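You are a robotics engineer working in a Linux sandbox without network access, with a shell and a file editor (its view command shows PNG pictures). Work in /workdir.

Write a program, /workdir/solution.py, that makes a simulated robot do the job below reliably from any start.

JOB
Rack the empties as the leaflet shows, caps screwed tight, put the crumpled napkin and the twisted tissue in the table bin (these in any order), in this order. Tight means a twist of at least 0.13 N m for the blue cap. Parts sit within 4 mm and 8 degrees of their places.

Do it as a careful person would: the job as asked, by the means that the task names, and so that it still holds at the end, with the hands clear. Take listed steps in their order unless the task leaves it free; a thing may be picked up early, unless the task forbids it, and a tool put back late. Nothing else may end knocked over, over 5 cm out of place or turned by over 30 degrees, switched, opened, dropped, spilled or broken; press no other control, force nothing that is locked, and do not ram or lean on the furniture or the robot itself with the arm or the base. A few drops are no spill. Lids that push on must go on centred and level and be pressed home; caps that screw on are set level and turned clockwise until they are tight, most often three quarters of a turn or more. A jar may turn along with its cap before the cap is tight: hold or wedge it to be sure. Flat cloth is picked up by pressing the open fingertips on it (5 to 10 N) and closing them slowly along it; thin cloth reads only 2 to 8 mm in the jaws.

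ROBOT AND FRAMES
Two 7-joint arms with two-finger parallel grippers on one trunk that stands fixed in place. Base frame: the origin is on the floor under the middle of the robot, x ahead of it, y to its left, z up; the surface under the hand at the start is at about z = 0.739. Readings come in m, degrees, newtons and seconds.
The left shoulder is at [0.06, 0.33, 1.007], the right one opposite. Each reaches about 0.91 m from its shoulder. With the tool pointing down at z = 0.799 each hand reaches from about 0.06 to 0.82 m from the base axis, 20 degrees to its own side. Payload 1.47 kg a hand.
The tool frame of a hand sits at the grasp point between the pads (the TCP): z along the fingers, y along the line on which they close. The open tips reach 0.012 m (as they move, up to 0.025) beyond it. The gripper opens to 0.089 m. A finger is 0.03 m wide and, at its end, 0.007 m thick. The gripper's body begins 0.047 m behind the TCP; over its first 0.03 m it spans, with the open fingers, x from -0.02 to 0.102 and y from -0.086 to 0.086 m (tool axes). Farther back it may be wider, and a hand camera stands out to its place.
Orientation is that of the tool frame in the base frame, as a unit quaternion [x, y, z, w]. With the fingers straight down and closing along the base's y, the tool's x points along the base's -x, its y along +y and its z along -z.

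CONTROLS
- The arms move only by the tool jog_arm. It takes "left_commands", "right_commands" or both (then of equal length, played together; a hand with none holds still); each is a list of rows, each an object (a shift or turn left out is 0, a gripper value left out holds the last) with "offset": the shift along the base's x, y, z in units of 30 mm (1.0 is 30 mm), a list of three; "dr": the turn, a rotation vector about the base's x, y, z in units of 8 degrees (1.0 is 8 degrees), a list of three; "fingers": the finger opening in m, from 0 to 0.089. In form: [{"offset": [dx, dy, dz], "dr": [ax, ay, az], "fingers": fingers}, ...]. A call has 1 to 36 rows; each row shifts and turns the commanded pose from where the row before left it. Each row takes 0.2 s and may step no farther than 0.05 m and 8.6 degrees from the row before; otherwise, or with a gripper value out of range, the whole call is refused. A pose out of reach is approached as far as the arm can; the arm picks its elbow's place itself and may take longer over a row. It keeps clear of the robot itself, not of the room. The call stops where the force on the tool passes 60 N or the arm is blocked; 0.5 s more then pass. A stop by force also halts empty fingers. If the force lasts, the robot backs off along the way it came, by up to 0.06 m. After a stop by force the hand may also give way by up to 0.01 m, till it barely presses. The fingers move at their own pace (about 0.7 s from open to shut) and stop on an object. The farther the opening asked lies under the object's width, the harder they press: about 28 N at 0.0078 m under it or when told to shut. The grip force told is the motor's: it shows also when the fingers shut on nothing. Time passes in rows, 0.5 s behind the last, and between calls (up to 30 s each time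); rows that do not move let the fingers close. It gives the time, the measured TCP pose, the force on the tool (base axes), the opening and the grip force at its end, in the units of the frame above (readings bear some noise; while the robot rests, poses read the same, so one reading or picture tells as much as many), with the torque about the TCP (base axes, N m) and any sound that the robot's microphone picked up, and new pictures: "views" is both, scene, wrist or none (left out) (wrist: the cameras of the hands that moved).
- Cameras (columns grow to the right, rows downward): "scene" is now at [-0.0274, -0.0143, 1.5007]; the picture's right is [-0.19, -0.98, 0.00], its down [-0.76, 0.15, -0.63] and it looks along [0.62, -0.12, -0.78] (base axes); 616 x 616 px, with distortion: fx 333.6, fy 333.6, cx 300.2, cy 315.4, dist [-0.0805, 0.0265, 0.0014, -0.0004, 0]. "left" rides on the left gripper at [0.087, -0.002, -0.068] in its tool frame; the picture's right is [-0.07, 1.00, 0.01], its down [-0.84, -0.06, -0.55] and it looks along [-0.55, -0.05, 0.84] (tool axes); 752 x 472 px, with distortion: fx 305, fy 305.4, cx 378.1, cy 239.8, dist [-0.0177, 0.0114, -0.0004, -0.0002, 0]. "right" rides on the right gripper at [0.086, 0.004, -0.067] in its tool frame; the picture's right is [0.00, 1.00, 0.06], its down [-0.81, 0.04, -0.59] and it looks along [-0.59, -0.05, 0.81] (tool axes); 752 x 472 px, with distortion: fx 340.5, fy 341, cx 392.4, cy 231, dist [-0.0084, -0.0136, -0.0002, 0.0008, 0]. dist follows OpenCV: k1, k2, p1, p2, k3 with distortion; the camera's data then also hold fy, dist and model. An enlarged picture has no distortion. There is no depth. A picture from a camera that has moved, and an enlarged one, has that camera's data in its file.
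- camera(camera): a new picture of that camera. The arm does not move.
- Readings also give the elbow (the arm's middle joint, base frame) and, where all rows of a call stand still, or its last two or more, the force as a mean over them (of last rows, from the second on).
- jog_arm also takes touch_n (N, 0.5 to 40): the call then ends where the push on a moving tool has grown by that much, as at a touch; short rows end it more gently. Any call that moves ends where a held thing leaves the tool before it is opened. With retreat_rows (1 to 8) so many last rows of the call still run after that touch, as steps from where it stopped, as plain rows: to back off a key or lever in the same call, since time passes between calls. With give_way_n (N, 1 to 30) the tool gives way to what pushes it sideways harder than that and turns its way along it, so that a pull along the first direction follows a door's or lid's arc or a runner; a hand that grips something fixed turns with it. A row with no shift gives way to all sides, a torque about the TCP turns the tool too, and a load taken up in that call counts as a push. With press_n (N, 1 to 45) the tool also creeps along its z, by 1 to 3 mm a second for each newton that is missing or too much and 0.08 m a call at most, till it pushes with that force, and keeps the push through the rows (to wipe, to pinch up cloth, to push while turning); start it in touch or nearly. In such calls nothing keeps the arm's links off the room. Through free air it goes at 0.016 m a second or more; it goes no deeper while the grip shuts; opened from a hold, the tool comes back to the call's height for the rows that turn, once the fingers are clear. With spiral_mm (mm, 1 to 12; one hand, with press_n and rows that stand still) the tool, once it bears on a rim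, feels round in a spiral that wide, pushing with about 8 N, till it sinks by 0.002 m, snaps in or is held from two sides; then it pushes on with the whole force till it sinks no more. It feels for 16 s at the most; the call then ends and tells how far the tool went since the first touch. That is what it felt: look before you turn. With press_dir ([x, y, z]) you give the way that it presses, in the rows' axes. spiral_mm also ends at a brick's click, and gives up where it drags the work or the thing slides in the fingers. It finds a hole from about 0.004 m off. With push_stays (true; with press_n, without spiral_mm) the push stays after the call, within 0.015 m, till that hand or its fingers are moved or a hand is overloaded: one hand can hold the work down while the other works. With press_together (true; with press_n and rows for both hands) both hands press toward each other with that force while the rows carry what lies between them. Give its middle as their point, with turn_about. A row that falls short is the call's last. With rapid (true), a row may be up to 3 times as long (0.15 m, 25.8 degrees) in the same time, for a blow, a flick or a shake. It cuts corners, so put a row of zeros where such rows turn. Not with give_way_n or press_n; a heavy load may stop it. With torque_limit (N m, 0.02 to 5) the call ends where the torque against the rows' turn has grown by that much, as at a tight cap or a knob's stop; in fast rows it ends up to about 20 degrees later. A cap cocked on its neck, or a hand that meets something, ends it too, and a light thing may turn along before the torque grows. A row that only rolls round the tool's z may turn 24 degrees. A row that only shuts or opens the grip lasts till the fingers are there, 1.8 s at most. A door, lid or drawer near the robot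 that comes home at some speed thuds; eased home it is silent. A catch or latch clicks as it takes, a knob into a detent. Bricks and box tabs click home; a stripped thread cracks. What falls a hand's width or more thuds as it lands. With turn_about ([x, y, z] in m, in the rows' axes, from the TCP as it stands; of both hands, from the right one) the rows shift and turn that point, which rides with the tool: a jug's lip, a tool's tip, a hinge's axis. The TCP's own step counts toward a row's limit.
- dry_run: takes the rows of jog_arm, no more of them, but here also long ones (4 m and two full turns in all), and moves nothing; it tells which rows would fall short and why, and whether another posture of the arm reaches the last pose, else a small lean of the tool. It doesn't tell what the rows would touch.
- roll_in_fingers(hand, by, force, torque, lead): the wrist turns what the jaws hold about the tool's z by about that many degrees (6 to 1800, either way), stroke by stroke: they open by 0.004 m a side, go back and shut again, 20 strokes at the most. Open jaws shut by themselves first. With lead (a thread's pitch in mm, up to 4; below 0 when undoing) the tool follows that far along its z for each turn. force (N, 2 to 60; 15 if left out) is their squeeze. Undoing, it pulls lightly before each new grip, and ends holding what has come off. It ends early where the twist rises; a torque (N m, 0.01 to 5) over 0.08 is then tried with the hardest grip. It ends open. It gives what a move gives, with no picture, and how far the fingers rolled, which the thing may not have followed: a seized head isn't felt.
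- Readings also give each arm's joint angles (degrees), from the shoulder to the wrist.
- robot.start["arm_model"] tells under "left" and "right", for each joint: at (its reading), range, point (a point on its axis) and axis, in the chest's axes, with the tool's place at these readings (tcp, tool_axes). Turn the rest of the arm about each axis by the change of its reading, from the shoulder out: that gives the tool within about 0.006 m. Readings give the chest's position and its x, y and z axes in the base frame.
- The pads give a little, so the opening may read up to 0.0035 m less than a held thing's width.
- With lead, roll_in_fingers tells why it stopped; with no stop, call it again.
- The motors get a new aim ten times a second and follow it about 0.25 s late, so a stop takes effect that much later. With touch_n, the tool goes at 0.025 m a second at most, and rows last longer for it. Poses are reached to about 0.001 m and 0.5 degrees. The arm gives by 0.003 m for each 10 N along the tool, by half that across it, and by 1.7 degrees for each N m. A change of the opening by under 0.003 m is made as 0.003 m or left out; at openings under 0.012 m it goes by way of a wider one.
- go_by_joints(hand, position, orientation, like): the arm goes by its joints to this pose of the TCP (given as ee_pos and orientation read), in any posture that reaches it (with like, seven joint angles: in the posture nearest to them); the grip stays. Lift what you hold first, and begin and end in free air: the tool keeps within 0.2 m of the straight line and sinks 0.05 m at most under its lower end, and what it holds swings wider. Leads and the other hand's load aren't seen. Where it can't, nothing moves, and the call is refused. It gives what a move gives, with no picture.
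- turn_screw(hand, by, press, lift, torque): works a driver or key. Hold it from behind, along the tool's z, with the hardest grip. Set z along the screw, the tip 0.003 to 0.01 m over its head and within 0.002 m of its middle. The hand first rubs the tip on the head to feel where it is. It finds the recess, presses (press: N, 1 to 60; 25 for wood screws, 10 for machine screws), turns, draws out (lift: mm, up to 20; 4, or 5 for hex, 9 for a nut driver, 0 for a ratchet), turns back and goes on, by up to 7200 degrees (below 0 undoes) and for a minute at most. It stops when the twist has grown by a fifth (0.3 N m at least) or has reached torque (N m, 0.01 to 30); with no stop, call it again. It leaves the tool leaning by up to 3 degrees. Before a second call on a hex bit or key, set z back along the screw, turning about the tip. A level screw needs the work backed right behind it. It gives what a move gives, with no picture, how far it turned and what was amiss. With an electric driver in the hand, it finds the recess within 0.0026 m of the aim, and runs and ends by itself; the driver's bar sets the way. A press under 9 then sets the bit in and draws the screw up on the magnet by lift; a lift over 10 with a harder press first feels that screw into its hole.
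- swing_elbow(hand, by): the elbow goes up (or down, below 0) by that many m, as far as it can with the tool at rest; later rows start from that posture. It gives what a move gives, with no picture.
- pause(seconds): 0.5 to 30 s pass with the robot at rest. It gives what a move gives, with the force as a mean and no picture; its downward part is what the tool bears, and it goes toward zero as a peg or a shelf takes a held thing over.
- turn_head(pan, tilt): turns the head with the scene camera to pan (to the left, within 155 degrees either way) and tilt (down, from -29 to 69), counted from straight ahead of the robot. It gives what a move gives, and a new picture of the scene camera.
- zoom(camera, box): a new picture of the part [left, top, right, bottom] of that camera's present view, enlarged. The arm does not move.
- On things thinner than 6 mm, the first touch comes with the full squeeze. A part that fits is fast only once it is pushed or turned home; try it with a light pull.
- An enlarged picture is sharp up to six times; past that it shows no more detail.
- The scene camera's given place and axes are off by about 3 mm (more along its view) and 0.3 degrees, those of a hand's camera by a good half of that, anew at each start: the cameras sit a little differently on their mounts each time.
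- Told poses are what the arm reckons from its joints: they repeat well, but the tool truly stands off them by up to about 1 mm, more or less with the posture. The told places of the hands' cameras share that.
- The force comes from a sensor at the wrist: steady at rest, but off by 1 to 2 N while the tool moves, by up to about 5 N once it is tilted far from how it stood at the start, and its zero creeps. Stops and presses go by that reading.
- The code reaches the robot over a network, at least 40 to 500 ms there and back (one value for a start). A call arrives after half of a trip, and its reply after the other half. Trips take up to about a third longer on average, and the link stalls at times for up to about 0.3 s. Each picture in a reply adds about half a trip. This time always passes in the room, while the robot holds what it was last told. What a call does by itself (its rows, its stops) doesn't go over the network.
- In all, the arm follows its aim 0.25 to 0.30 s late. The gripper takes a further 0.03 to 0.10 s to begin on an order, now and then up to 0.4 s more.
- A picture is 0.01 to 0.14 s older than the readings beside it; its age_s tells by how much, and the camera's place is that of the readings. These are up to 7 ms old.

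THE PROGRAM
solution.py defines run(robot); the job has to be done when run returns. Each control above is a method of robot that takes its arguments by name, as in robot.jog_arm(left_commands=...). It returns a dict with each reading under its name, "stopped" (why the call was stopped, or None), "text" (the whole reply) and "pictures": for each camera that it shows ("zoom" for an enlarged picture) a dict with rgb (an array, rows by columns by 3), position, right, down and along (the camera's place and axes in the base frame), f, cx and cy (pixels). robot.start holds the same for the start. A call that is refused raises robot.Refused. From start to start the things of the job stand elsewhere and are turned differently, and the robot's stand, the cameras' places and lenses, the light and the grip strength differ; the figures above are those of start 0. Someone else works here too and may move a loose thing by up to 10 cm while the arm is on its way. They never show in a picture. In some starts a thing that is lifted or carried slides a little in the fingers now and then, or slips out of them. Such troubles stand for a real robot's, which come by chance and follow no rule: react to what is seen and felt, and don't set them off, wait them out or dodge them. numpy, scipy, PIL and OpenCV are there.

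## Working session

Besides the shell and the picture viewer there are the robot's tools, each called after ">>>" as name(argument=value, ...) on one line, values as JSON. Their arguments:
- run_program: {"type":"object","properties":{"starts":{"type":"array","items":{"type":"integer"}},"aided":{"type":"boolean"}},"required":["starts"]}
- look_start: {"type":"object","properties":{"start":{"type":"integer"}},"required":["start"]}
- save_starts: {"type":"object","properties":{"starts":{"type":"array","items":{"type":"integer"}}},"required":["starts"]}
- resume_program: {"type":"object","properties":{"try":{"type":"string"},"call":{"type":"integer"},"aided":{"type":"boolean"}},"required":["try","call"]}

Start 0 reads:
clock: 0.0
left_ee_pos: [0.3881, 0.0456, 1.0979]
left_orientation: [0.0, 1.0, 0.001, -0.001]
left_ft_force: [0.0, 0.0, 0.0]
left_torque: [0.0, 0.0, 0.0]
left_grip_width: 0.0887
left_finger_force: 0.1
left_joint angles: [36.5, -8.2, 4.1, 104.4, 0.6, 84.0, -139.6]
left_elbow: [0.066, 0.3211, 1.304]
right_ee_pos: [0.4808, -0.405, 1.088]
right_orientation: [0.0, 1.0, 0.0, 0.0]
right_ft_force: [0.0, 0.0, 0.0]
right_torque: [0.0, 0.0, 0.0]
right_grip_width: 0.0887
right_finger_force: 0.1
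right_joint angles: [-60.8, -14.6, 44.0, 107.6, 10.1, 83.0, 161.1]
right_elbow: [0.074, -0.2799, 1.3001]
chest position: [-0.0001, 0.0, 1.007]
chest axes: [[1.0, 0.0005, 0.0], [-0.0005, 1.0, 0.0], [0.0, 0.0, 1.0]]
head pan, tilt: [-10.9, 51.1]
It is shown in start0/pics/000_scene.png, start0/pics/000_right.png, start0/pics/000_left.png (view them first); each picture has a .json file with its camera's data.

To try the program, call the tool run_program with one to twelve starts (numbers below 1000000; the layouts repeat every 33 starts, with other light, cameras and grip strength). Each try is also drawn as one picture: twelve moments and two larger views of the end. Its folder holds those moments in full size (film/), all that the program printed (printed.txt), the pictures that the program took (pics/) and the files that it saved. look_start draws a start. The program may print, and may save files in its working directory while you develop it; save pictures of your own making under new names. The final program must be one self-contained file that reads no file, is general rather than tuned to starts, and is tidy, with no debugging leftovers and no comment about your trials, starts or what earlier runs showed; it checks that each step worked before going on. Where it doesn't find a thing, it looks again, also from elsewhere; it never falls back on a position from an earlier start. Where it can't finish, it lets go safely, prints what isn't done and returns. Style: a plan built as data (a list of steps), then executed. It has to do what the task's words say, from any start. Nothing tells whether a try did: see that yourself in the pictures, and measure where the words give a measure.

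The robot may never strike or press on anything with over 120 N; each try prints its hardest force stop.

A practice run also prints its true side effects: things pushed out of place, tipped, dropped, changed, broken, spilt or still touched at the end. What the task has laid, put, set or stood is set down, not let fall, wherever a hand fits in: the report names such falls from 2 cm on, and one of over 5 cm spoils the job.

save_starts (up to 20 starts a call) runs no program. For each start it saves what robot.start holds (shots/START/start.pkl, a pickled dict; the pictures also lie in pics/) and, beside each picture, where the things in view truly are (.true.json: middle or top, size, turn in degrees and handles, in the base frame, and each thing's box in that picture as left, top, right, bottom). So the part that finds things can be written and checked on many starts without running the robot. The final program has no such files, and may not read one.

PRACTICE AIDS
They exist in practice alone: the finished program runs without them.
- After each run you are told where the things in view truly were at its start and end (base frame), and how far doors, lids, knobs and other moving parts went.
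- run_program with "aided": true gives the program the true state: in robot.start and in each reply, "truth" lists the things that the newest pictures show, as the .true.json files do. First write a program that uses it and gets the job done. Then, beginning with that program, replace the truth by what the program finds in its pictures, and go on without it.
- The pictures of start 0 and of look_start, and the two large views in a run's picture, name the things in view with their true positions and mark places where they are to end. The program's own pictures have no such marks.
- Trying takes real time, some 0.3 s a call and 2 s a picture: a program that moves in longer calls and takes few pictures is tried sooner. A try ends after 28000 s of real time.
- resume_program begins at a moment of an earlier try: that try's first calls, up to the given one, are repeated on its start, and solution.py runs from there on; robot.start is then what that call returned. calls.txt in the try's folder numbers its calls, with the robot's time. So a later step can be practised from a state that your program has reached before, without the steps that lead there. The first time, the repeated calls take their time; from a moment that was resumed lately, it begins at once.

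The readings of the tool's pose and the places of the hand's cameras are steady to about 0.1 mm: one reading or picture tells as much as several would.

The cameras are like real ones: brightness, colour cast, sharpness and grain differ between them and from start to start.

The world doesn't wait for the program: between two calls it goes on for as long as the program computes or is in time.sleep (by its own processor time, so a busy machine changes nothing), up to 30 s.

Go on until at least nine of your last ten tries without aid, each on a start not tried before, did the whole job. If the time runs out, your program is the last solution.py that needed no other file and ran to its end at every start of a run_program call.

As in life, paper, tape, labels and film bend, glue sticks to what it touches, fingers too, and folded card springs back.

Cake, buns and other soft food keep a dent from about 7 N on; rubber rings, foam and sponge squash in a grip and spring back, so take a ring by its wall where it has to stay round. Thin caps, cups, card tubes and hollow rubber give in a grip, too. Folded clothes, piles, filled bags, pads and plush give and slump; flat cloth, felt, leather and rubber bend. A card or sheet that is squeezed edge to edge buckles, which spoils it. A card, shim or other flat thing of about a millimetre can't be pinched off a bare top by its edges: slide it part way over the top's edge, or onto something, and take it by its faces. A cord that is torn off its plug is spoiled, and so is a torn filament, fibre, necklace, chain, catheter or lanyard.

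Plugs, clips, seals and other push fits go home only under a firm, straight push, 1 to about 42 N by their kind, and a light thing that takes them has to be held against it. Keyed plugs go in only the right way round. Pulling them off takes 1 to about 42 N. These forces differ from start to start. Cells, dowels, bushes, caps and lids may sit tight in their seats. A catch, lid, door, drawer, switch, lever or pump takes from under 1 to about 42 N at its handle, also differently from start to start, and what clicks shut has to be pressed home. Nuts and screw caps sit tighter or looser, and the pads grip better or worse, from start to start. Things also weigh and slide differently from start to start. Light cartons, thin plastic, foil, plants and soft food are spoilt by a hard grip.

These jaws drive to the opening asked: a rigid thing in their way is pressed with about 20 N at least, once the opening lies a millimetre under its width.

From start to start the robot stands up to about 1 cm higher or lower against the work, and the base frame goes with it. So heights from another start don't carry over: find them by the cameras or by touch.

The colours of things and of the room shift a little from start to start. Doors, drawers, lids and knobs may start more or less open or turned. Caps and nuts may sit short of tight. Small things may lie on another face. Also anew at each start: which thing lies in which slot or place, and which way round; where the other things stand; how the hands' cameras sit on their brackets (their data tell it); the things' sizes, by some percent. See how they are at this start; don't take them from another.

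```bash
cd /workdir; ls -laR . | head -50; cat start0/pics/*.json; nproc; free -g; python3 -c "import numpy, scipy, cv2, PIL; print(numpy.__version__, scipy.__version__, cv2.__version__, PIL.__version__)"; pip list 2>/dev/null
```

```text
.:
total 16
drwxr-xr-x  4 agent agent 4096 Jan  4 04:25 .
drwxr-xr-x 22 root  root  4096 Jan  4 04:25 ..
drwxr-xr-x  2 agent agent 4096 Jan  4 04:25 pics
drwxr-xr-x  3 agent agent 4096 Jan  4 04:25 start0

./pics:
total 8
drwxr-xr-x 2 agent agent 4096 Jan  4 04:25 .
drwxr-xr-x 4 agent agent 4096 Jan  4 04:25 ..

./start0:
total 12
drwxr-xr-x 3 agent agent 4096 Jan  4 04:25 .
drwxr-xr-x 4 agent agent 4096 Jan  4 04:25 ..
drwxr-xr-x 2 agent agent 4096 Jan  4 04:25 pics

./start0/pics:
total 1420
drwxr-xr-x 2 agent agent   4096 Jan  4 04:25 .
drwxr-xr-x 3 agent agent   4096 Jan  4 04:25 ..
-rw-r--r-- 1 agent agent    279 Jan  1  1970 000_left.json
-rw-r--r-- 1 agent agent 472624 Jan  1  1970 000_left.png
-rw-r--r-- 1 agent agent    280 Jan  1  1970 000_right.json
-rw-r--r-- 1 agent agent 403523 Jan  1  1970 000_right.png
-rw-r--r-- 1 agent agent    280 Jan  1  1970 000_scene.json
-rw-r--r-- 1 agent agent 551443 Jan  1  1970 000_scene.png
{"position": [0.3016, 0.043, 1.1668], "right": [0.0715, 0.9974, -0.0102], "down": [0.8357, -0.0543, 0.5463], "along": [0.5444, -0.0476, -0.8375], "f": 305.0, "cx": 378.1, "cy": 239.8, "fy": 305.4, "dist": [-0.0177, 0.0114, -0.0004, -0.0002, 0], "model": "radial", "age_s": 0.092}{"position": [0.3948, -0.401, 1.1544], "right": [-0.0015, 0.9979, -0.0649], "down": [0.8073, 0.0395, 0.5888], "along": [0.5902, -0.0514, -0.8057], "f": 340.5, "cx": 392.4, "cy": 231.0, "fy": 341.0, "dist": [-0.0084, -0.0136, -0.0002, 0.0008, 0], "model": "radial", "age_s": 0.114}{"position": [-0.0274, -0.0143, 1.5007], "right": [-0.1882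, -0.9821, 0.0], "down": [-0.7642, 0.1465, -0.6281], "along": [0.6169, -0.1182, -0.7781], "f": 333.6, "cx": 300.2, "cy": 315.4, "fy": 333.6, "dist": [-0.0805, 0.0265, 0.0014, -0.0004, 0], "model": "radial", "age_s": 0.116}2
               total        used        free      shared  buff/cache   available
Mem:               3           0           3           0           0           3
Swap:              0           0           0
2.3.5 1.16.1 4.12.0 12.3.0
```

View /workdir/start0/pics/000_scene.png

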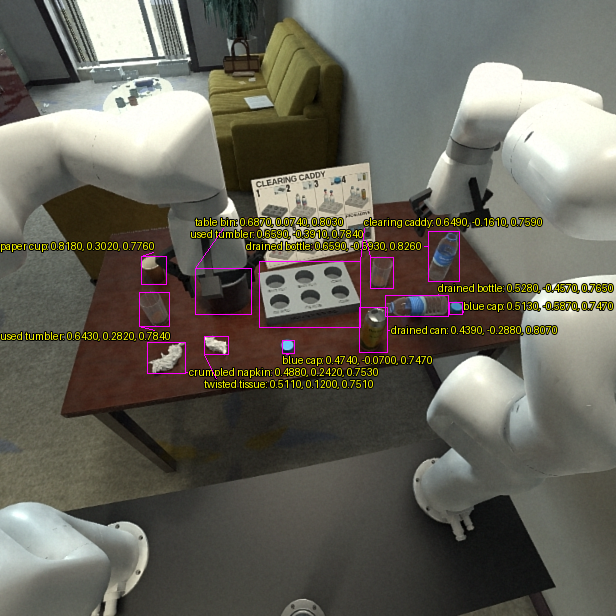

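View /workdir/start0/pics/000_right.png

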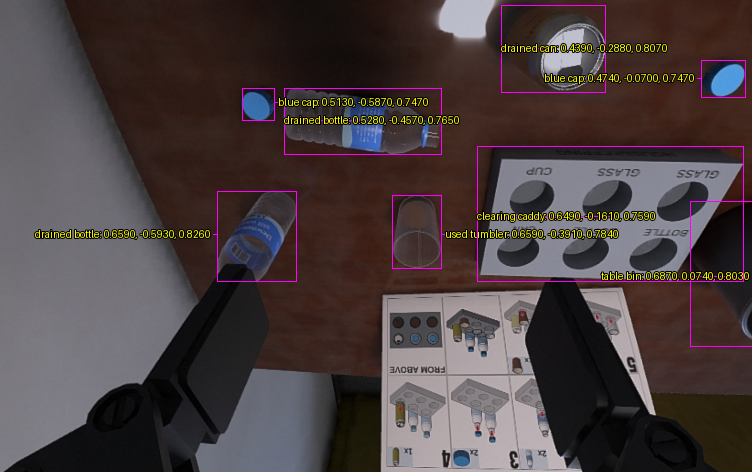

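View /workdir/start0/pics/000_left.png

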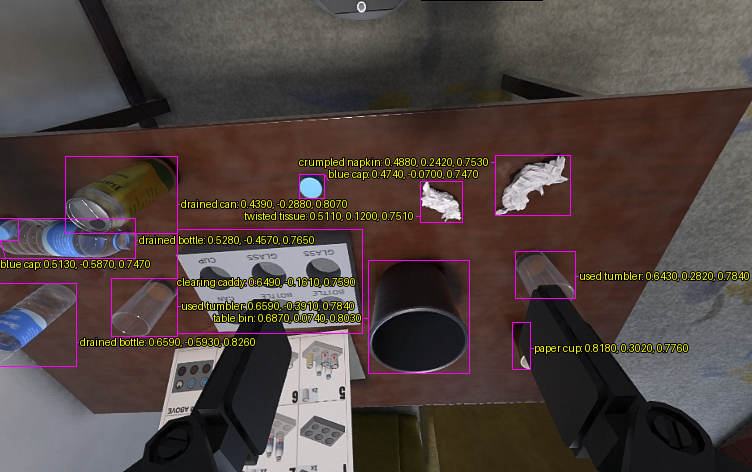

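>>> save_starts(starts=[0,1,2,3,4,5,6,7,8,9,10,11,12,13,14,15,16,17,18,19])

```text
shots/0: start.pkl, pics/000_scene.true.json, pics/000_right.true.json, pics/000_left.true.json
shots/1: start.pkl, pics/000_scene.true.json, pics/000_right.true.json, pics/000_left.true.json
shots/2: start.pkl, pics/000_scene.true.json, pics/000_right.true.json, pics/000_left.true.json
shots/3: start.pkl, pics/000_scene.true.json, pics/000_right.true.json, pics/000_left.true.json
shots/4: start.pkl, pics/000_scene.true.json, pics/000_right.true.json, pics/000_left.true.json
shots/5: start.pkl, pics/000_scene.true.json, pics/000_right.true.json, pics/000_left.true.json
shots/6: start.pkl, pics/000_scene.true.json, pics/000_right.true.json, pics/000_left.true.json
shots/7: start.pkl, pics/000_scene.true.json, pics/000_right.true.json, pics/000_left.true.json
shots/8: start.pkl, pics/000_scene.true.json, pics/000_right.true.json, pics/000_left.true.json
shots/9: start.pkl, pics/000_scene.true.json, pics/000_right.true.json, pics/000_left.true.json
shots/10: start.pkl, pics/000_scene.true.json, pics/000_right.true.json, pics/000_left.true.json
shots/11: start.pkl, pics/000_scene.true.json, pics/000_right.true.json, pics/000_left.true.json
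shots/12: start.pkl, pics/000_scene.true.json, pics/000_right.true.json, pics/000_left.true.json
shots/13: start.pkl, pics/000_scene.true.json, pics/000_right.true.json, pics/000_left.true.json
shots/14: start.pkl, pics/000_scene.true.json, pics/000_right.true.json, pics/000_left.true.json
shots/15: start.pkl, pics/000_scene.true.json, pics/000_right.true.json, pics/000_left.true.json
shots/16: start.pkl, pics/000_scene.true.json, pics/000_right.true.json, pics/000_left.true.json
shots/17: start.pkl, pics/000_scene.true.json, pics/000_right.true.json, pics/000_left.true.json
shots/18: start.pkl, pics/000_scene.true.json, pics/000_right.true.json, pics/000_left.true.json
shots/19: start.pkl, pics/000_scene.true.json, pics/000_right.true.json, pics/000_left.true.json
```

```bash
cd /workdir; cat > solution.py <<'EOF'
import numpy as np
from PIL import Image
def run(robot):
    s = robot.start
    print({k:(v if k not in ('pictures',) else list(v.keys())) for k,v in s.items()})
    r = robot.zoom(camera='scene', box=[240,150,390,300])
    print(r['text'])
    print({k:v for k,v in r['pictures']['zoom'].items() if k!='rgb'}, r['pictures']['zoom']['rgb'].shape)
    r = robot.zoom(camera='scene', box=[250,155,320,225])
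    r = robot.zoom(camera='scene', box=[310,155,380,225])
    r = robot.zoom(camera='scene', box=[255,200,325,270])
    r = robot.zoom(camera='scene', box=[310,195,380,265])
    r = robot.zoom(camera='scene', box=[250,240,370,340])
EOF
```

```text
(no output)
```

>>> run_program(starts=[0], aided=true)

```text
start 0: the program ran to its end; ended at 1 s after 6 calls; force stops 0; side effects: none; picture: runs/002_start0/film.png
truly, at the start (base frame, m): drained bottle middle [0.659, -0.593, 0.826], turned -93.0 degrees; drained bottle middle [0.528, -0.457, 0.765], turned 178.0 degrees; drained can middle [0.439, -0.288, 0.807], turned -79.0 degrees; used tumbler middle [0.643, 0.282, 0.784], turned 72.0 degrees; used tumbler middle [0.659, -0.391, 0.784], turned 79.0 degrees; paper cup middle [0.818, 0.302, 0.776], turned 97.0 degrees; blue cap middle [0.513, -0.587, 0.747], turned 82.0 degrees; blue cap middle [0.474, -0.07, 0.747], turned -14.0 degrees; crumpled napkin middle [0.488, 0.242, 0.753]; twisted tissue middle [0.511, 0.12, 0.751]; table bin middle [0.687, 0.074, 0.803], turned 106.0 degrees; clearing caddy middle [0.649, -0.161, 0.759], turned -89.0 degrees
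truly, at the end (base frame, m): drained bottle middle [0.659, -0.593, 0.826], turned -93.0 degrees; drained bottle middle [0.528, -0.457, 0.765], turned 178.0 degrees; drained can middle [0.439, -0.288, 0.807], turned -79.0 degrees; used tumbler middle [0.643, 0.282, 0.784], turned 72.0 degrees; used tumbler middle [0.659, -0.391, 0.784], turned 79.0 degrees; paper cup middle [0.818, 0.302, 0.776], turned 97.0 degrees; blue cap middle [0.513, -0.587, 0.747], turned 82.0 degrees; blue cap middle [0.474, -0.07, 0.747], turned -14.0 degrees; crumpled napkin middle [0.488, 0.242, 0.753]; twisted tissue middle [0.511, 0.12, 0.751]; table bin middle [0.687, 0.074, 0.803], turned 106.0 degrees; clearing caddy middle [0.649, -0.161, 0.759], turned -89.0 degrees
39, 0.754]}, {'name': 'crumpled napkin', 'centre': [0.488, 0.242, 0.753], 'corners': [[0.524, 0.225, 0.748], [0.471, 0.275, 0.764], [0.463, 0.263, 0.75], [0.519, 0.214, 0.754]], 'top_z': 0.771}, {'name': 'twisted tissue', 'centre': [0.511, 0.12, 0.751], 'corners': [[0.538, 0.139, 0.753], [0.521, 0.145, 0.753], [0.488, 0.101, 0.753], [0.508, 0.096, 0.747]], 'top_z': 0.765}, {'name': 'table bin', 'centre': [0.687, 0.074, 0.803], 'size': [0.148, 0.148, 0.127], 'yaw': 106.0, 'tilt': 0, 'foot_top_z': [0.739, 0.867]}, {'name': 'clearing caddy', 'centre': [0.649, -0.161, 0.759], 'size': [0.272, 0.181, 0.04], 'yaw': -89.0, 'tilt': 0, 'foot_top_z': [0.739, 0.78]}], 'pictures': ['scene', 'right', 'left'], 'arm_model': {'left': {'at': [36.49, -8.24, 4.06, 104.36, 0.57, 83.97, -139.59], 'range': [[-175.0, 175.0], [-116.0, 118.0], [-175.0, 175.0], [-3.0, 181.0], [-175.0, 175.0], [-95.0, 178.0], [-175.0, 175.0]], 'point': [[0.06, 0.33, 0.0], [0.06, 0.33, 0.0], [0.0263, 0.355, 0.29], [0.0657, 0.3211, 0.2975], [0.3307, 0.0943, 0.3379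], [0.3307, 0.0943, 0.3379], [0.3884, 0.0451, 0.2407]], 'axis': [[0.0, 0.0, -1.0], [0.5947, 0.804, 0.0], [0.1152, -0.0852, -0.9897], [0.6495, 0.7603, 0.0101], [-0.7567, 0.645, 0.107], [0.6487, 0.761, 0.0002], [0.0014, -0.0015, 1.0]], 'slides': [False, False, False, False, False, False, False], 'tcp': [0.3882, 0.0453, 0.0909], 'tool_axes': [[-1.0, 0.0007, 0.0014], [0.0007, 1.0, 0.0015], [-0.0014, 0.0015, -1.0]]}, 'right': {'at': [-60.8, -14.56, 44.02, 107.61, 10.11, 83.03, 161.06], 'range': [[-175.0, 175.0], [-116.0, 118.0], [-175.0, 175.0], [-3.0, 181.0], [-175.0, 175.0], [-95.0, 178.0], [-175.0, 175.0]], 'point': [[0.06, -0.33, 0.0], [0.06, -0.33, 0.0], [0.0241, -0.2657, 0.2836], [0.0737, -0.2798, 0.2931], [0.4084, -0.3803, 0.3276], [0.4084, -0.3803, 0.3276], [0.4804, -0.4051, 0.2306]], 'axis': [[0.0, 0.0, 1.0], [0.8729, 0.4878, 0.0], [-0.1227, 0.2195, 0.9679], [0.2997, 0.9379, -0.1747], [0.9389, -0.3225, -0.1205], [0.3248, 0.9458, -0.0005], [0.0007, -0.0008, -1.0]], 'slides': [False, False, False, False, False, False, False], 'tcp': [0.4805, -0.4052, 0.0808], 'tool_axes': [[-1.0, 0.0001, -0.0007], [0.0001, 1.0, -0.0008], [0.0007, -0.0008, -1.0]]}}}
3.99 times; it has an f, cx and cy of its own
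{'position': array([-0.0274, -0.0143,  1.5007]), 'right': array([-0.1887, -0.982 ,  0.    ]), 'down': array([-0.7641,  0.1468, -0.6281]), 'along': array([ 0.6169, -0.1185, -0.7781]), 'f': 1330.0, 'cx': 246.7, 'cy': 677.5, 'age_s': 0.119} (616, 616, 3)
```

```bash
cd /workdir; ls -R runs/002_start0; cat runs/002_start0/printed.txt; cat runs/002_start0/calls.txt; cat shots/0/pics/000_scene.true.json
```

```text
runs/002_start0:
calls.txt
film
film.png
pics
printed.txt
solution.py

runs/002_start0/film:
00_0s.png
01_0s.png
02_0s.png
03_0s.png
04_0s.png
05_0s.png
06_1s.png
07_1s.png
08_1s.png
09_1s.png
10_1s.png
11_1s.png

runs/002_start0/pics:
000_left.json
000_left.png
000_right.json
000_right.png
000_scene.json
000_scene.png
001_zoom.json
001_zoom.png
002_zoom.json
002_zoom.png
003_zoom.json
003_zoom.png
004_zoom.json
004_zoom.png
005_zoom.json
005_zoom.png
006_zoom.json
006_zoom.png
{'stopped': None, 'text': 'clock: 0.0\nleft_ee_pos: [0.3881, 0.0456, 1.0979]\nleft_orientation: [0.0, 1.0, 0.001, -0.001]\nleft_ft_force: [0.0, 0.0, 0.0]\nleft_torque: [0.0, 0.0, 0.0]\nleft_grip_width: 0.0887\nleft_finger_force: 0.1\nleft_joint angles: [36.5, -8.2, 4.1, 104.4, 0.6, 84.0, -139.6]\nleft_elbow: [0.066, 0.3211, 1.304]\nright_ee_pos: [0.4808, -0.405, 1.088]\nright_orientation: [0.0, 1.0, 0.0, 0.0]\nright_ft_force: [0.0, 0.0, 0.0]\nright_torque: [0.0, 0.0, 0.0]\nright_grip_width: 0.0887\nright_finger_force: 0.1\nright_joint angles: [-60.8, -14.6, 44.0, 107.6, 10.1, 83.0, 161.1]\nright_elbow: [0.074, -0.2799, 1.3001]\nchest position: [-0.0001, 0.0, 1.007]\nchest axes: [[1.0, 0.0005, 0.0], [-0.0005, 1.0, 0.0], [0.0, 0.0, 1.0]]\nhead pan, tilt: [-10.9, 51.1]', 'clock': 0.0, 'left_ee_pos': [0.3881, 0.0456, 1.0979], 'left_orientation': [0.0, 1.0, 0.001, -0.001], 'left_ft_force': [0.0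, 0.0, 0.0], 'left_torque': [0.0, 0.0, 0.0], 'left_grip_width': 0.0887, 'left_finger_force': 0.1, 'left_joint angles': [36.5, -8.2, 4.1, 104.4, 0.6, 84.0, -139.6], 'left_elbow': [0.066, 0.3211, 1.304], 'right_ee_pos': [0.4808, -0.405, 1.088], 'right_orientation': [0.0, 1.0, 0.0, 0.0], 'right_ft_force': [0.0, 0.0, 0.0], 'right_torque': [0.0, 0.0, 0.0], 'right_grip_width': 0.0887, 'right_finger_force': 0.1, 'right_joint angles': [-60.8, -14.6, 44.0, 107.6, 10.1, 83.0, 161.1], 'right_elbow': [0.074, -0.2799, 1.3001], 'chest position': [-0.0001, 0.0, 1.007], 'chest axes': [[1.0, 0.0005, 0.0], [-0.0005, 1.0, 0.0], [0.0, 0.0, 1.0]], 'head pan, tilt': [-10.9, 51.1], 'truth': [{'name': 'drained bottle', 'centre': [0.659, -0.593, 0.826], 'size': [0.056, 0.056, 0.173], 'yaw': -93.0, 'tilt': 0, 'foot_top_z': [0.739, 0.912]}, {'name': 'drained bottle', 'centre': [0.528, -0.457, 0.765], 'size': [0.056, 0.056, 0.173], 'yaw': 178.0, 'tilt': 92, 'foot_top_z': [0.728, 0.802]}, {'name': 'drained can', 'centre': [0.439, -0.288, 0.807], 'size': [0.053, 0.053, 0.135], 'yaw': -79.0, 'tilt': 0, 'foot_top_z': [0.739, 0.874]}, {'name': 'used tumbler', 'centre': [0.643, 0.282, 0.784], 'size': [0.058, 0.057, 0.089], 'yaw': 72.0, 'tilt': 0, 'foot_top_z': [0.739, 0.828]}, {'name': 'used tumbler', 'centre': [0.659, -0.391, 0.784], 'size': [0.058, 0.057, 0.089], 'yaw': 79.0, 'tilt': 0, 'foot_top_z': [0.739, 0.828]}, {'name': 'paper cup', 'centre': [0.818, 0.302, 0.776], 'size': [0.058, 0.057, 0.073], 'yaw': 97.0, 'tilt': 0, 'foot_top_z': [0.739, 0.812]}, {'name': 'blue cap', 'centre': [0.513, -0.587, 0.747], 'size': [0.033, 0.033, 0.015], 'yaw': 82.0, 'tilt': 0, 'foot_top_z': [0.739, 0.754]}, {'name': 'blue cap', 'centre': [0.474, -0.07, 0.747], 'size': [0.033, 0.033, 0.015], 'yaw': -14.0, 'tilt': 0,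 'foot_top_z': [0.739, 0.754]}, {'name': 'crumpled napkin', 'centre': [0.488, 0.242, 0.753], 'corners': [[0.524, 0.225, 0.748], [0.471, 0.275, 0.764], [0.463, 0.263, 0.75], [0.519, 0.214, 0.754]], 'top_z': 0.771}, {'name': 'twisted tissue', 'centre': [0.511, 0.12, 0.751], 'corners': [[0.538, 0.139, 0.753], [0.521, 0.145, 0.753], [0.488, 0.101, 0.753], [0.508, 0.096, 0.747]], 'top_z': 0.765}, {'name': 'table bin', 'centre': [0.687, 0.074, 0.803], 'size': [0.148, 0.148, 0.127], 'yaw': 106.0, 'tilt': 0, 'foot_top_z': [0.739, 0.867]}, {'name': 'clearing caddy', 'centre': [0.649, -0.161, 0.759], 'size': [0.272, 0.181, 0.04], 'yaw': -89.0, 'tilt': 0, 'foot_top_z': [0.739, 0.78]}], 'pictures': ['scene', 'right', 'left'], 'arm_model': {'left': {'at': [36.49, -8.24, 4.06, 104.36, 0.57, 83.97, -139.59], 'range': [[-175.0, 175.0], [-116.0, 118.0], [-175.0, 175.0], [-3.0, 181.0], [-175.0, 175.0], [-95.0, 178.0], [-175.0, 175.0]], 'point': [[0.06, 0.33, 0.0], [0.06, 0.33, 0.0], [0.0263, 0.355, 0.29], [0.0657, 0.3211, 0.2975], [0.3307, 0.0943, 0.3379], [0.3307, 0.0943, 0.3379], [0.3884, 0.0451, 0.2407]], 'axis': [[0.0, 0.0, -1.0], [0.5947, 0.804, 0.0], [0.1152, -0.0852, -0.9897], [0.6495, 0.7603, 0.0101], [-0.7567, 0.645, 0.107], [0.6487, 0.761, 0.0002], [0.0014, -0.0015, 1.0]], 'slides': [False, False, False, False, False, False, False], 'tcp': [0.3882, 0.0453, 0.0909], 'tool_axes': [[-1.0, 0.0007, 0.0014], [0.0007, 1.0, 0.0015], [-0.0014, 0.0015, -1.0]]}, 'right': {'at': [-60.8, -14.56, 44.02, 107.61, 10.11, 83.03, 161.06], 'range': [[-175.0, 175.0], [-116.0, 118.0], [-175.0, 175.0], [-3.0, 181.0], [-175.0, 175.0], [-95.0, 178.0], [-175.0, 175.0]], 'point': [[0.06, -0.33, 0.0], [0.06, -0.33, 0.0], [0.0241, -0.2657, 0.2836], [0.0737, -0.2798, 0.2931], [0.4084, -0.3803, 0.3276], [0.4084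, -0.3803, 0.3276], [0.4804, -0.4051, 0.2306]], 'axis': [[0.0, 0.0, 1.0], [0.8729, 0.4878, 0.0], [-0.1227, 0.2195, 0.9679], [0.2997, 0.9379, -0.1747], [0.9389, -0.3225, -0.1205], [0.3248, 0.9458, -0.0005], [0.0007, -0.0008, -1.0]], 'slides': [False, False, False, False, False, False, False], 'tcp': [0.4805, -0.4052, 0.0808], 'tool_axes': [[-1.0, 0.0001, -0.0007], [0.0001, 1.0, -0.0008], [0.0007, -0.0008, -1.0]]}}}
3.99 times; it has an f, cx and cy of its own
{'position': array([-0.0274, -0.0143,  1.5007]), 'right': array([-0.1887, -0.982 ,  0.    ]), 'down': array([-0.7641,  0.1468, -0.6281]), 'along': array([ 0.6169, -0.1185, -0.7781]), 'f': 1330.0, 'cx': 246.7, 'cy': 677.5, 'age_s': 0.119} (616, 616, 3)
1 0.1 s zoom
2 0.1 s zoom
3 0.2 s zoom
4 0.3 s zoom
5 0.4 s zoom
6 0.5 s zoom
{"time_s": 0.0, "things": [{"name": "drained bottle", "centre": [0.659, -0.593, 0.826], "size": [0.056, 0.056, 0.173], "yaw": -93.0, "tilt": 0, "foot_top_z": [0.739, 0.912], "box": [428, 231, 459, 281]}, {"name": "drained bottle", "centre": [0.528, -0.457, 0.765], "size": [0.056, 0.056, 0.173], "yaw": 178.0, "tilt": 92, "foot_top_z": [0.728, 0.802], "box": [385, 295, 448, 316]}, {"name": "drained can", "centre": [0.439, -0.288, 0.807], "size": [0.053, 0.053, 0.135], "yaw": -79.0, "tilt": 0, "foot_top_z": [0.739, 0.874], "box": [359, 307, 387, 352]}, {"name": "used tumbler", "centre": [0.643, 0.282, 0.784], "size": [0.058, 0.057, 0.089], "yaw": 72.0, "tilt": 0, "foot_top_z": [0.739, 0.828], "box": [139, 292, 169, 326]}, {"name": "used tumbler", "centre": [0.659, -0.391, 0.784], "size": [0.058, 0.057, 0.089], "yaw": 79.0, "tilt": 0, "foot_top_z": [0.739, 0.828], "box": [370, 257, 393, 288]}, {"name": "paper cup", "centre": [0.818, 0.302, 0.776], "size": [0.058, 0.057, 0.073], "yaw": 97.0, "tilt":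 0, "foot_top_z": [0.739, 0.812], "box": [141, 256, 166, 284]}, {"name": "blue cap", "centre": [0.513, -0.587, 0.747], "size": [0.033, 0.033, 0.015], "yaw": 82.0, "tilt": 0, "foot_top_z": [0.739, 0.754], "box": [449, 302, 462, 314]}, {"name": "blue cap", "centre": [0.474, -0.07, 0.747], "size": [0.033, 0.033, 0.015], "yaw": -14.0, "tilt": 0, "foot_top_z": [0.739, 0.754], "box": [282, 340, 294, 353]}, {"name": "crumpled napkin", "centre": [0.488, 0.242, 0.753], "corners": [[0.524, 0.225, 0.748], [0.471, 0.275, 0.764], [0.463, 0.263, 0.75], [0.519, 0.214, 0.754]], "top_z": 0.771, "box": [147, 342, 185, 373]}, {"name": "twisted tissue", "centre": [0.511, 0.12, 0.751], "corners": [[0.538, 0.139, 0.753], [0.521, 0.145, 0.753], [0.488, 0.101, 0.753], [0.508, 0.096, 0.747]], "top_z": 0.765, "box": [204, 336, 228, 354]}, {"name": "table bin", "centre": [0.687, 0.074, 0.803], "size": [0.148, 0.148, 0.127], "yaw": 106.0, "tilt": 0, "foot_top_z": [0.739, 0.867], "box": [195, 268, 251, 314]}, {"name": "clearing caddy", "centre": [0.649, -0.161, 0.759], "size": [0.272, 0.181, 0.04], "yaw": -89.0, "tilt": 0, "foot_top_z": [0.739, 0.78], "box": [259, 261, 360, 327]}]}
```

View /workdir/runs/002_start0/pics/001_zoom.png

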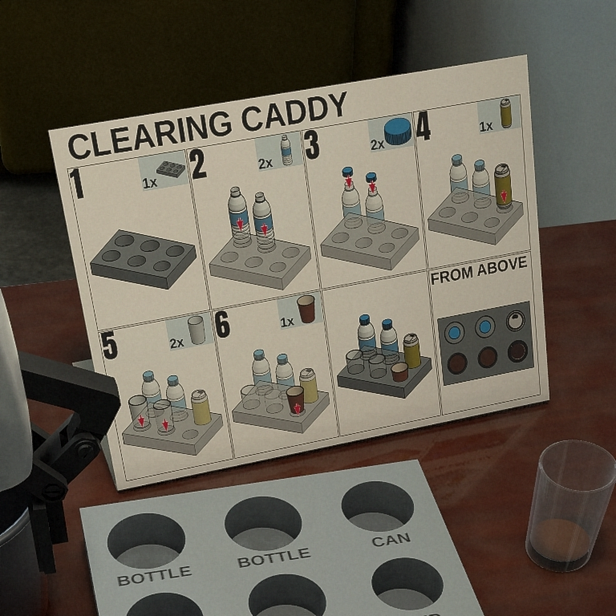

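View /workdir/runs/002_start0/pics/006_zoom.png

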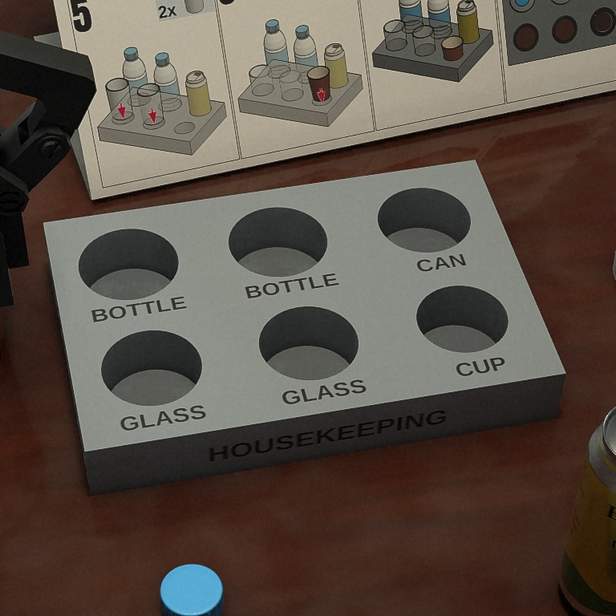

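View /workdir/runs/002_start0/film.png

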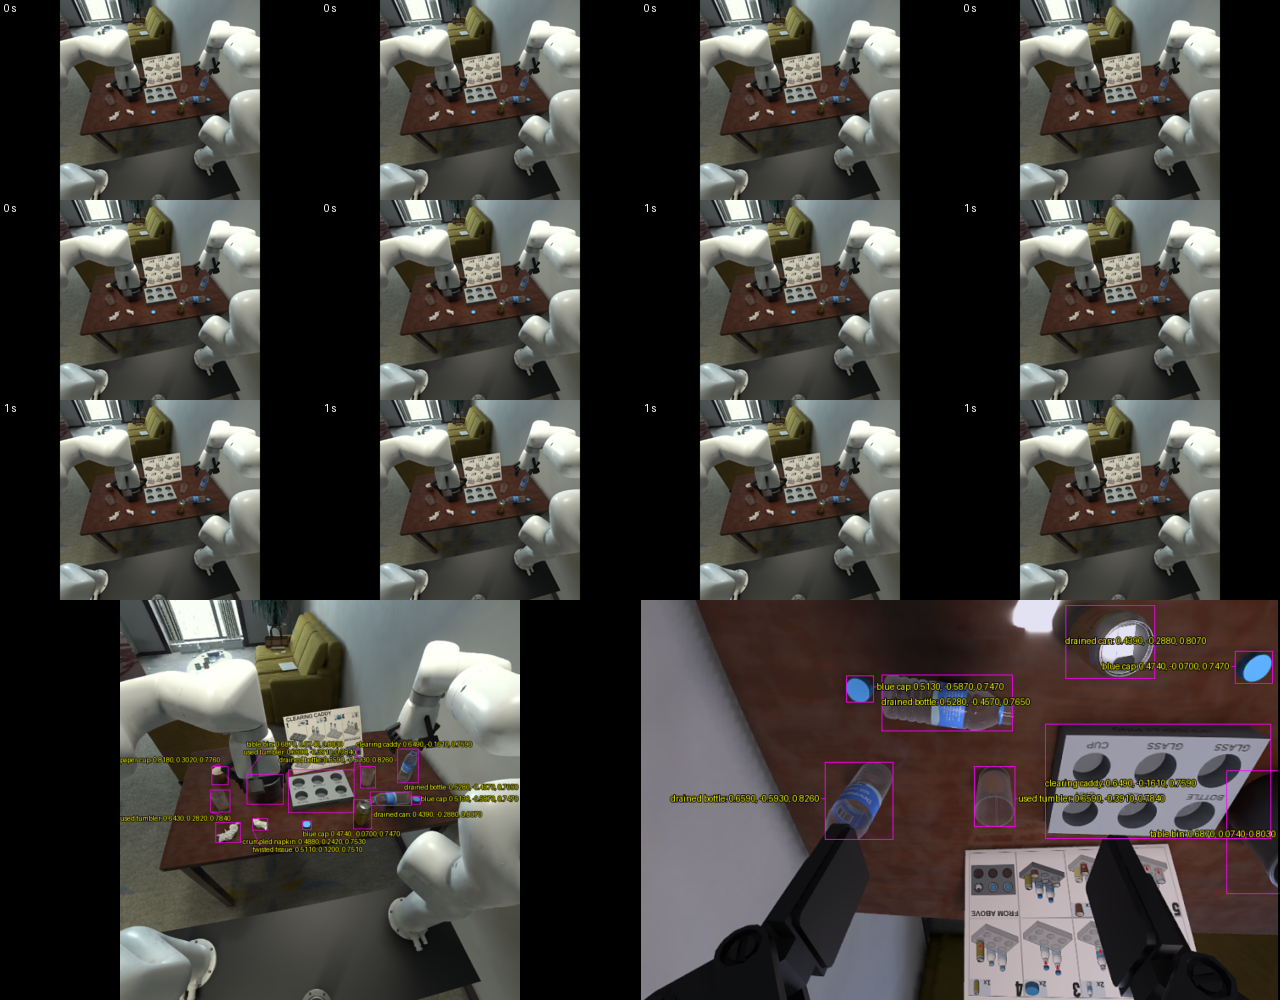

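```bash
cd /workdir; mkdir -p dev out; cat > dev/mont.py <<'EOF'
import pickle, numpy as np, cv2, json,sys
ims=[]
for s in range(20):
    d=pickle.load(open(f'shots/{s}/start.pkl','rb'))
    im=d['pictures']['scene']['rgb'][130:450,60:560]
    im=np.ascontiguousarray(im)
    cv2.putText(im,str(s),(5,20),0,0.7,(255,255,0),2)
    ims.append(im)
for k in range(0,20,10):
    M=np.vstack([np.hstack(ims[k+i:k+i+2]) for i in range(0,10,2)])
    cv2.imwrite(f'out/m{k}.png',M[:,:,::-1])
for s in range(20):
    d=pickle.load(open(f'shots/{s}/start.pkl','rb'))
    T={}
    for c in ('scene','left','right'):
        for t in json.load(open(f'shots/{s}/pics/000_{c}.true.json'))['things']:
            T[(t['name'],tuple(t['centre']))]=t
    print('---',s,d['left_ee_pos'],d['right_ee_pos'],d['head pan, tilt'],d['chest position'])
    for k,t in sorted(T.items()):
        print('  ',t['name'],t['centre'],t.get('size'),t.get('yaw'),t.get('tilt'),t.get('foot_top_z',t.get('top_z')))
EOF
python3 dev/mont.py
```

```text
--- 0 [0.3881, 0.0456, 1.0979] [0.4808, -0.405, 1.088] [-10.9, 51.1] [-0.0001, 0.0, 1.007]
   blue cap [0.474, -0.07, 0.747] [0.033, 0.033, 0.015] -14.0 0 [0.739, 0.754]
   blue cap [0.513, -0.587, 0.747] [0.033, 0.033, 0.015] 82.0 0 [0.739, 0.754]
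   clearing caddy [0.649, -0.161, 0.759] [0.272, 0.181, 0.04] -89.0 0 [0.739, 0.78]
   crumpled napkin [0.488, 0.242, 0.753] None None None 0.771
   drained bottle [0.528, -0.457, 0.765] [0.056, 0.056, 0.173] 178.0 92 [0.728, 0.802]
   drained bottle [0.659, -0.593, 0.826] [0.056, 0.056, 0.173] -93.0 0 [0.739, 0.912]
   drained can [0.439, -0.288, 0.807] [0.053, 0.053, 0.135] -79.0 0 [0.739, 0.874]
   paper cup [0.818, 0.302, 0.776] [0.058, 0.057, 0.073] 97.0 0 [0.739, 0.812]
   table bin [0.687, 0.074, 0.803] [0.148, 0.148, 0.127] 106.0 0 [0.739, 0.867]
   twisted tissue [0.511, 0.12, 0.751] None None None 0.765
   used tumbler [0.643, 0.282, 0.784] [0.058, 0.057, 0.089] 72.0 0 [0.739, 0.828]
   used tumbler [0.659, -0.391, 0.784] [0.058, 0.057, 0.089] 79.0 0 [0.739, 0.828]
--- 1 [0.4522, 0.0993, 1.0214] [0.3665, -0.2832, 1.0759] [-14.8, 53.1] [0.0001, -0.0, 1.007]
   blue cap [0.449, -0.324, 0.737] [0.032, 0.032, 0.015] 175.0 0 [0.73, 0.745]
   blue cap [0.52, 0.083, 0.737] [0.032, 0.032, 0.015] 163.0 0 [0.73, 0.745]
   clearing caddy [0.606, -0.155, 0.749] [0.262, 0.174, 0.039] -121.0 0 [0.73, 0.769]
   crumpled napkin [0.506, 0.261, 0.744] None None None 0.762
   drained bottle [0.443, -0.469, 0.755] [0.054, 0.054, 0.167] 143.0 92 [0.719, 0.791]
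   drained bottle [0.591, -0.487, 0.813] [0.054, 0.054, 0.167] -122.0 0 [0.73, 0.897]
   drained can [0.818, 0.201, 0.795] [0.051, 0.051, 0.13] -18.0 0 [0.73, 0.86]
   paper cup [0.421, 0.142, 0.765] [0.056, 0.055, 0.07] 53.0 0 [0.73, 0.8]
   table bin [0.64, 0.123, 0.795] [0.143, 0.143, 0.129] -85.0 0 [0.73, 0.859]
   twisted tissue [0.51, 0.137, 0.742] None None None 0.756
   used tumbler [0.466, -0.612, 0.773] [0.056, 0.055, 0.085] -8.0 0 [0.73, 0.815]
   used tumbler [0.594, -0.376, 0.773] [0.056, 0.055, 0.085] 46.0 0 [0.73, 0.815]
--- 2 [0.4108, 0.2129, 1.0486] [0.4406, -0.142, 1.0596] [-8.5, 49.4] [-0.0001, 0.0002, 1.007]
   blue cap [0.391, -0.26, 0.751] [0.032, 0.032, 0.015] -133.0 0 [0.743, 0.758]
   blue cap [0.424, -0.016, 0.751] [0.032, 0.032, 0.015] -180.0 0 [0.743, 0.758]
   clearing caddy [0.599, -0.078, 0.763] [0.268, 0.179, 0.04] -111.0 0 [0.743, 0.783]
   crumpled napkin [0.376, 0.287, 0.757] None None None 0.775
   drained bottle [0.473, -0.455, 0.769] [0.056, 0.056, 0.171] 157.0 92 [0.732, 0.806]
   drained bottle [0.52, -0.308, 0.829] [0.056, 0.056, 0.171] -56.0 0 [0.743, 0.914]
   drained can [0.812, -0.236, 0.81] [0.053, 0.053, 0.133] 22.0 0 [0.743, 0.877]
   paper cup [0.729, -0.249, 0.779] [0.058, 0.056, 0.072] -51.0 0 [0.743, 0.815]
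   table bin [0.576, 0.194, 0.809] [0.139, 0.139, 0.132] 17.0 0 [0.743, 0.875]
   twisted tissue [0.414, 0.168, 0.755] None None None 0.769
   used tumbler [0.342, 0.046, 0.787] [0.058, 0.056, 0.088] 121.0 0 [0.743, 0.831]
   used tumbler [0.672, 0.379, 0.787] [0.058, 0.056, 0.088] -138.0 0 [0.743, 0.831]
--- 3 [0.4071, 0.2212, 1.0347] [0.4523, -0.0979, 1.0307] [-1.0, 51.5] [0.0002, 0.0001, 1.0071]
   blue cap [0.394, 0.14, 0.754] [0.035, 0.035, 0.016] 7.0 0 [0.746, 0.762]
   blue cap [0.457, -0.017, 0.754] [0.035, 0.035, 0.016] 96.0 0 [0.746, 0.762]
   clearing caddy [0.631, 0.059, 0.767] [0.287, 0.191, 0.042] -37.0 0 [0.746, 0.788]
   crumpled napkin [0.41, 0.367, 0.759] None None None 0.777
   drained bottle [0.495, -0.333, 0.773] [0.06, 0.06, 0.183] -175.0 92 [0.733, 0.812]
   drained bottle [0.665, -0.272, 0.837] [0.06, 0.06, 0.183] 120.0 0 [0.746, 0.929]
   drained can [0.532, 0.319, 0.817] [0.056, 0.056, 0.142] -170.0 0 [0.746, 0.888]
   paper cup [0.394, 0.214, 0.784] [0.062, 0.06, 0.077] 38.0 0 [0.746, 0.823]
   table bin [0.684, 0.301, 0.814] [0.139, 0.139, 0.137] -161.0 0 [0.746, 0.882]
   twisted tissue [0.454, 0.251, 0.757] None None None 0.772
   used tumbler [0.661, -0.191, 0.793] [0.062, 0.06, 0.094] -74.0 0 [0.746, 0.839]
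   used tumbler [0.835, -0.292, 0.793] [0.062, 0.06, 0.094] 37.0 0 [0.746, 0.839]
--- 4 [0.4416, 0.139, 1.012] [0.3915, -0.2469, 1.0985] [-17.5, 50.0] [0.0003, 0.0001, 1.007]
   blue cap [0.534, -0.169, 0.748] [0.033, 0.033, 0.015] 9.0 0 [0.74, 0.755]
   blue cap [0.575, -0.071, 0.748] [0.033, 0.033, 0.015] -138.0 0 [0.74, 0.755]
   clearing caddy [0.678, -0.221, 0.76] [0.271, 0.18, 0.04] -118.0 0 [0.74, 0.78]
   crumpled napkin [0.624, 0.214, 0.753] None None None 0.771
   drained bottle [0.492, -0.538, 0.766] [0.056, 0.056, 0.172] 173.0 92 [0.728, 0.803]
   drained bottle [0.741, -0.442, 0.826] [0.056, 0.056, 0.172] 158.0 0 [0.74, 0.912]
   drained can [0.672, -0.43, 0.807] [0.053, 0.053, 0.134] -141.0 0 [0.74, 0.874]
   paper cup [0.708, -0.613, 0.776] [0.058, 0.057, 0.072] 70.0 0 [0.74, 0.812]
   table bin [0.74, 0.066, 0.805] [0.135, 0.135, 0.13] -125.0 0 [0.74, 0.87]
   twisted tissue [0.626, 0.089, 0.751] None None None 0.766
   used tumbler [0.553, 0.131, 0.784] [0.058, 0.057, 0.088] -7.0 0 [0.74, 0.828]
   used tumbler [0.792, 0.239, 0.784] [0.058, 0.057, 0.088] -95.0 0 [0.74, 0.828]
--- 5 [0.387, 0.0608, 1.0865] [0.3813, -0.2627, 1.091] [-12.9, 38.0] [-0.0001, -0.0, 1.007]
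   blue cap [0.513, -0.017, 0.744] [0.034, 0.034, 0.016] 87.0 0 [0.736, 0.751]
   blue cap [0.569, 0.032, 0.744] [0.034, 0.034, 0.016] 122.0 0 [0.736, 0.751]
   crumpled napkin [0.629, 0.271, 0.749] None None None 0.767
   drained bottle [0.439, -0.302, 0.762] [0.059, 0.059, 0.181] 163.0 92 [0.724, 0.801]
   drained bottle [0.751, -0.479, 0.826] [0.059, 0.059, 0.181] 50.0 0 [0.736, 0.916]
   drained can [0.58, -0.347, 0.806] [0.056, 0.056, 0.141] -99.0 0 [0.736, 0.876]
   paper cup [0.61, 0.082, 0.774] [0.061, 0.059, 0.076] 154.0 0 [0.736, 0.812]
   twisted tissue [0.621, 0.147, 0.747] None None None 0.762
   used tumbler [0.605, -0.426, 0.782] [0.061, 0.059, 0.092] 1.0 0 [0.736, 0.828]
   used tumbler [0.727, 0.261, 0.782] [0.061, 0.059, 0.092] 64.0 0 [0.736, 0.828]
--- 6 [0.3619, 0.2885, 1.0933] [0.4581, -0.0586, 1.0146] [7.0, 48.3] [-0.0001, 0.0001, 1.0072]
   blue cap [0.463, 0.207, 0.743] [0.031, 0.031, 0.014] 17.0 0 [0.736, 0.75]
   blue cap [0.504, 0.056, 0.743] [0.031, 0.031, 0.014] -142.0 0 [0.736, 0.75]
   clearing caddy [0.678, 0.114, 0.755] [0.257, 0.171, 0.038] -109.0 0 [0.736, 0.774]
   crumpled napkin [0.465, 0.46, 0.749] None None None 0.767
   drained bottle [0.589, -0.251, 0.76] [0.053, 0.053, 0.163] 176.0 92 [0.725, 0.795]
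   drained bottle [0.827, -0.21, 0.817] [0.053, 0.053, 0.163] -83.0 0 [0.736, 0.899]
   drained can [0.747, -0.129, 0.799] [0.05, 0.05, 0.127] 95.0 0 [0.736, 0.863]
   paper cup [0.705, -0.228, 0.77] [0.055, 0.054, 0.069] -87.0 0 [0.736, 0.804]
   table bin [0.679, 0.351, 0.796] [0.142, 0.142, 0.121] 175.0 0 [0.736, 0.856]
   twisted tissue [0.511, 0.344, 0.747] None None None 0.762
   used tumbler [0.528, -0.055, 0.777] [0.055, 0.054, 0.084] -115.0 0 [0.736, 0.819]
   used tumbler [0.662, 0.471, 0.777] [0.055, 0.054, 0.084] 73.0 0 [0.736, 0.819]
--- 7 [0.4465, 0.121, 0.9963] [0.4984, -0.3384, 1.0029] [-7.5, 53.9] [-0.0001, -0.0001, 1.007]
   blue cap [0.348, -0.313, 0.754] [0.031, 0.031, 0.014] -101.0 0 [0.747, 0.761]
   blue cap [0.502, 0.069, 0.754] [0.031, 0.031, 0.014] 64.0 0 [0.747, 0.761]
   clearing caddy [0.606, -0.19, 0.766] [0.254, 0.17, 0.038] -57.0 0 [0.747, 0.784]
   crumpled napkin [0.526, 0.278, 0.76] None None None 0.778
   drained bottle [0.414, -0.373, 0.771] [0.053, 0.053, 0.162] 164.0 92 [0.736, 0.806]
   drained bottle [0.532, -0.427, 0.828] [0.053, 0.053, 0.162] 57.0 0 [0.747, 0.909]
   drained can [0.422, -0.185, 0.81] [0.05, 0.05, 0.126] -49.0 0 [0.747, 0.873]
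   paper cup [0.385, 0.025, 0.781] [0.055, 0.053, 0.068] 34.0 0 [0.747, 0.815]
   table bin [0.694, 0.09, 0.815] [0.134, 0.134, 0.137] 28.0 0 [0.747, 0.884]
   twisted tissue [0.526, 0.154, 0.758] None None None 0.773
   used tumbler [0.484, 0.215, 0.788] [0.055, 0.053, 0.083] 67.0 0 [0.747, 0.83]
   used tumbler [0.557, -0.548, 0.788] [0.055, 0.053, 0.083] -165.0 0 [0.747, 0.83]
--- 8 [0.379, 0.0988, 1.0611] [0.4423, -0.2692, 1.0138] [-7.5, 47.4] [-0.0002, 0.0001, 1.0068]
   blue cap [0.422, 0.039, 0.746] [0.035, 0.035, 0.016] -114.0 0 [0.738, 0.754]
   blue cap [0.479, 0.065, 0.746] [0.035, 0.035, 0.016] -80.0 0 [0.738, 0.754]
   clearing caddy [0.633, -0.09, 0.759] [0.289, 0.192, 0.043] -88.0 0 [0.738, 0.781]
   crumpled napkin [0.526, 0.318, 0.751] None None None 0.769
   drained bottle [0.497, -0.417, 0.765] [0.06, 0.06, 0.184] 171.0 92 [0.726, 0.805]
   drained bottle [0.679, -0.536, 0.83] [0.06, 0.06, 0.184] -34.0 0 [0.738, 0.922]
   drained can [0.567, -0.49, 0.81] [0.057, 0.057, 0.143] -20.0 0 [0.738, 0.881]
   paper cup [0.454, -0.089, 0.777] [0.062, 0.06, 0.077] 90.0 0 [0.738, 0.815]
   twisted tissue [0.542, 0.195, 0.749] None None None 0.764
   used tumbler [0.607, 0.318, 0.785] [0.062, 0.06, 0.094] 43.0 0 [0.738, 0.832]
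   used tumbler [0.793, -0.221, 0.785] [0.062, 0.06, 0.094] 50.0 0 [0.738, 0.832]Traceback (most recent call last):
  File "/workdir/dev/mont.py", line 17, in <module>
    T[(t['name'],tuple(t['centre']))]=t
                       ~^^^^^^^^^^
KeyError: 'centre'
```

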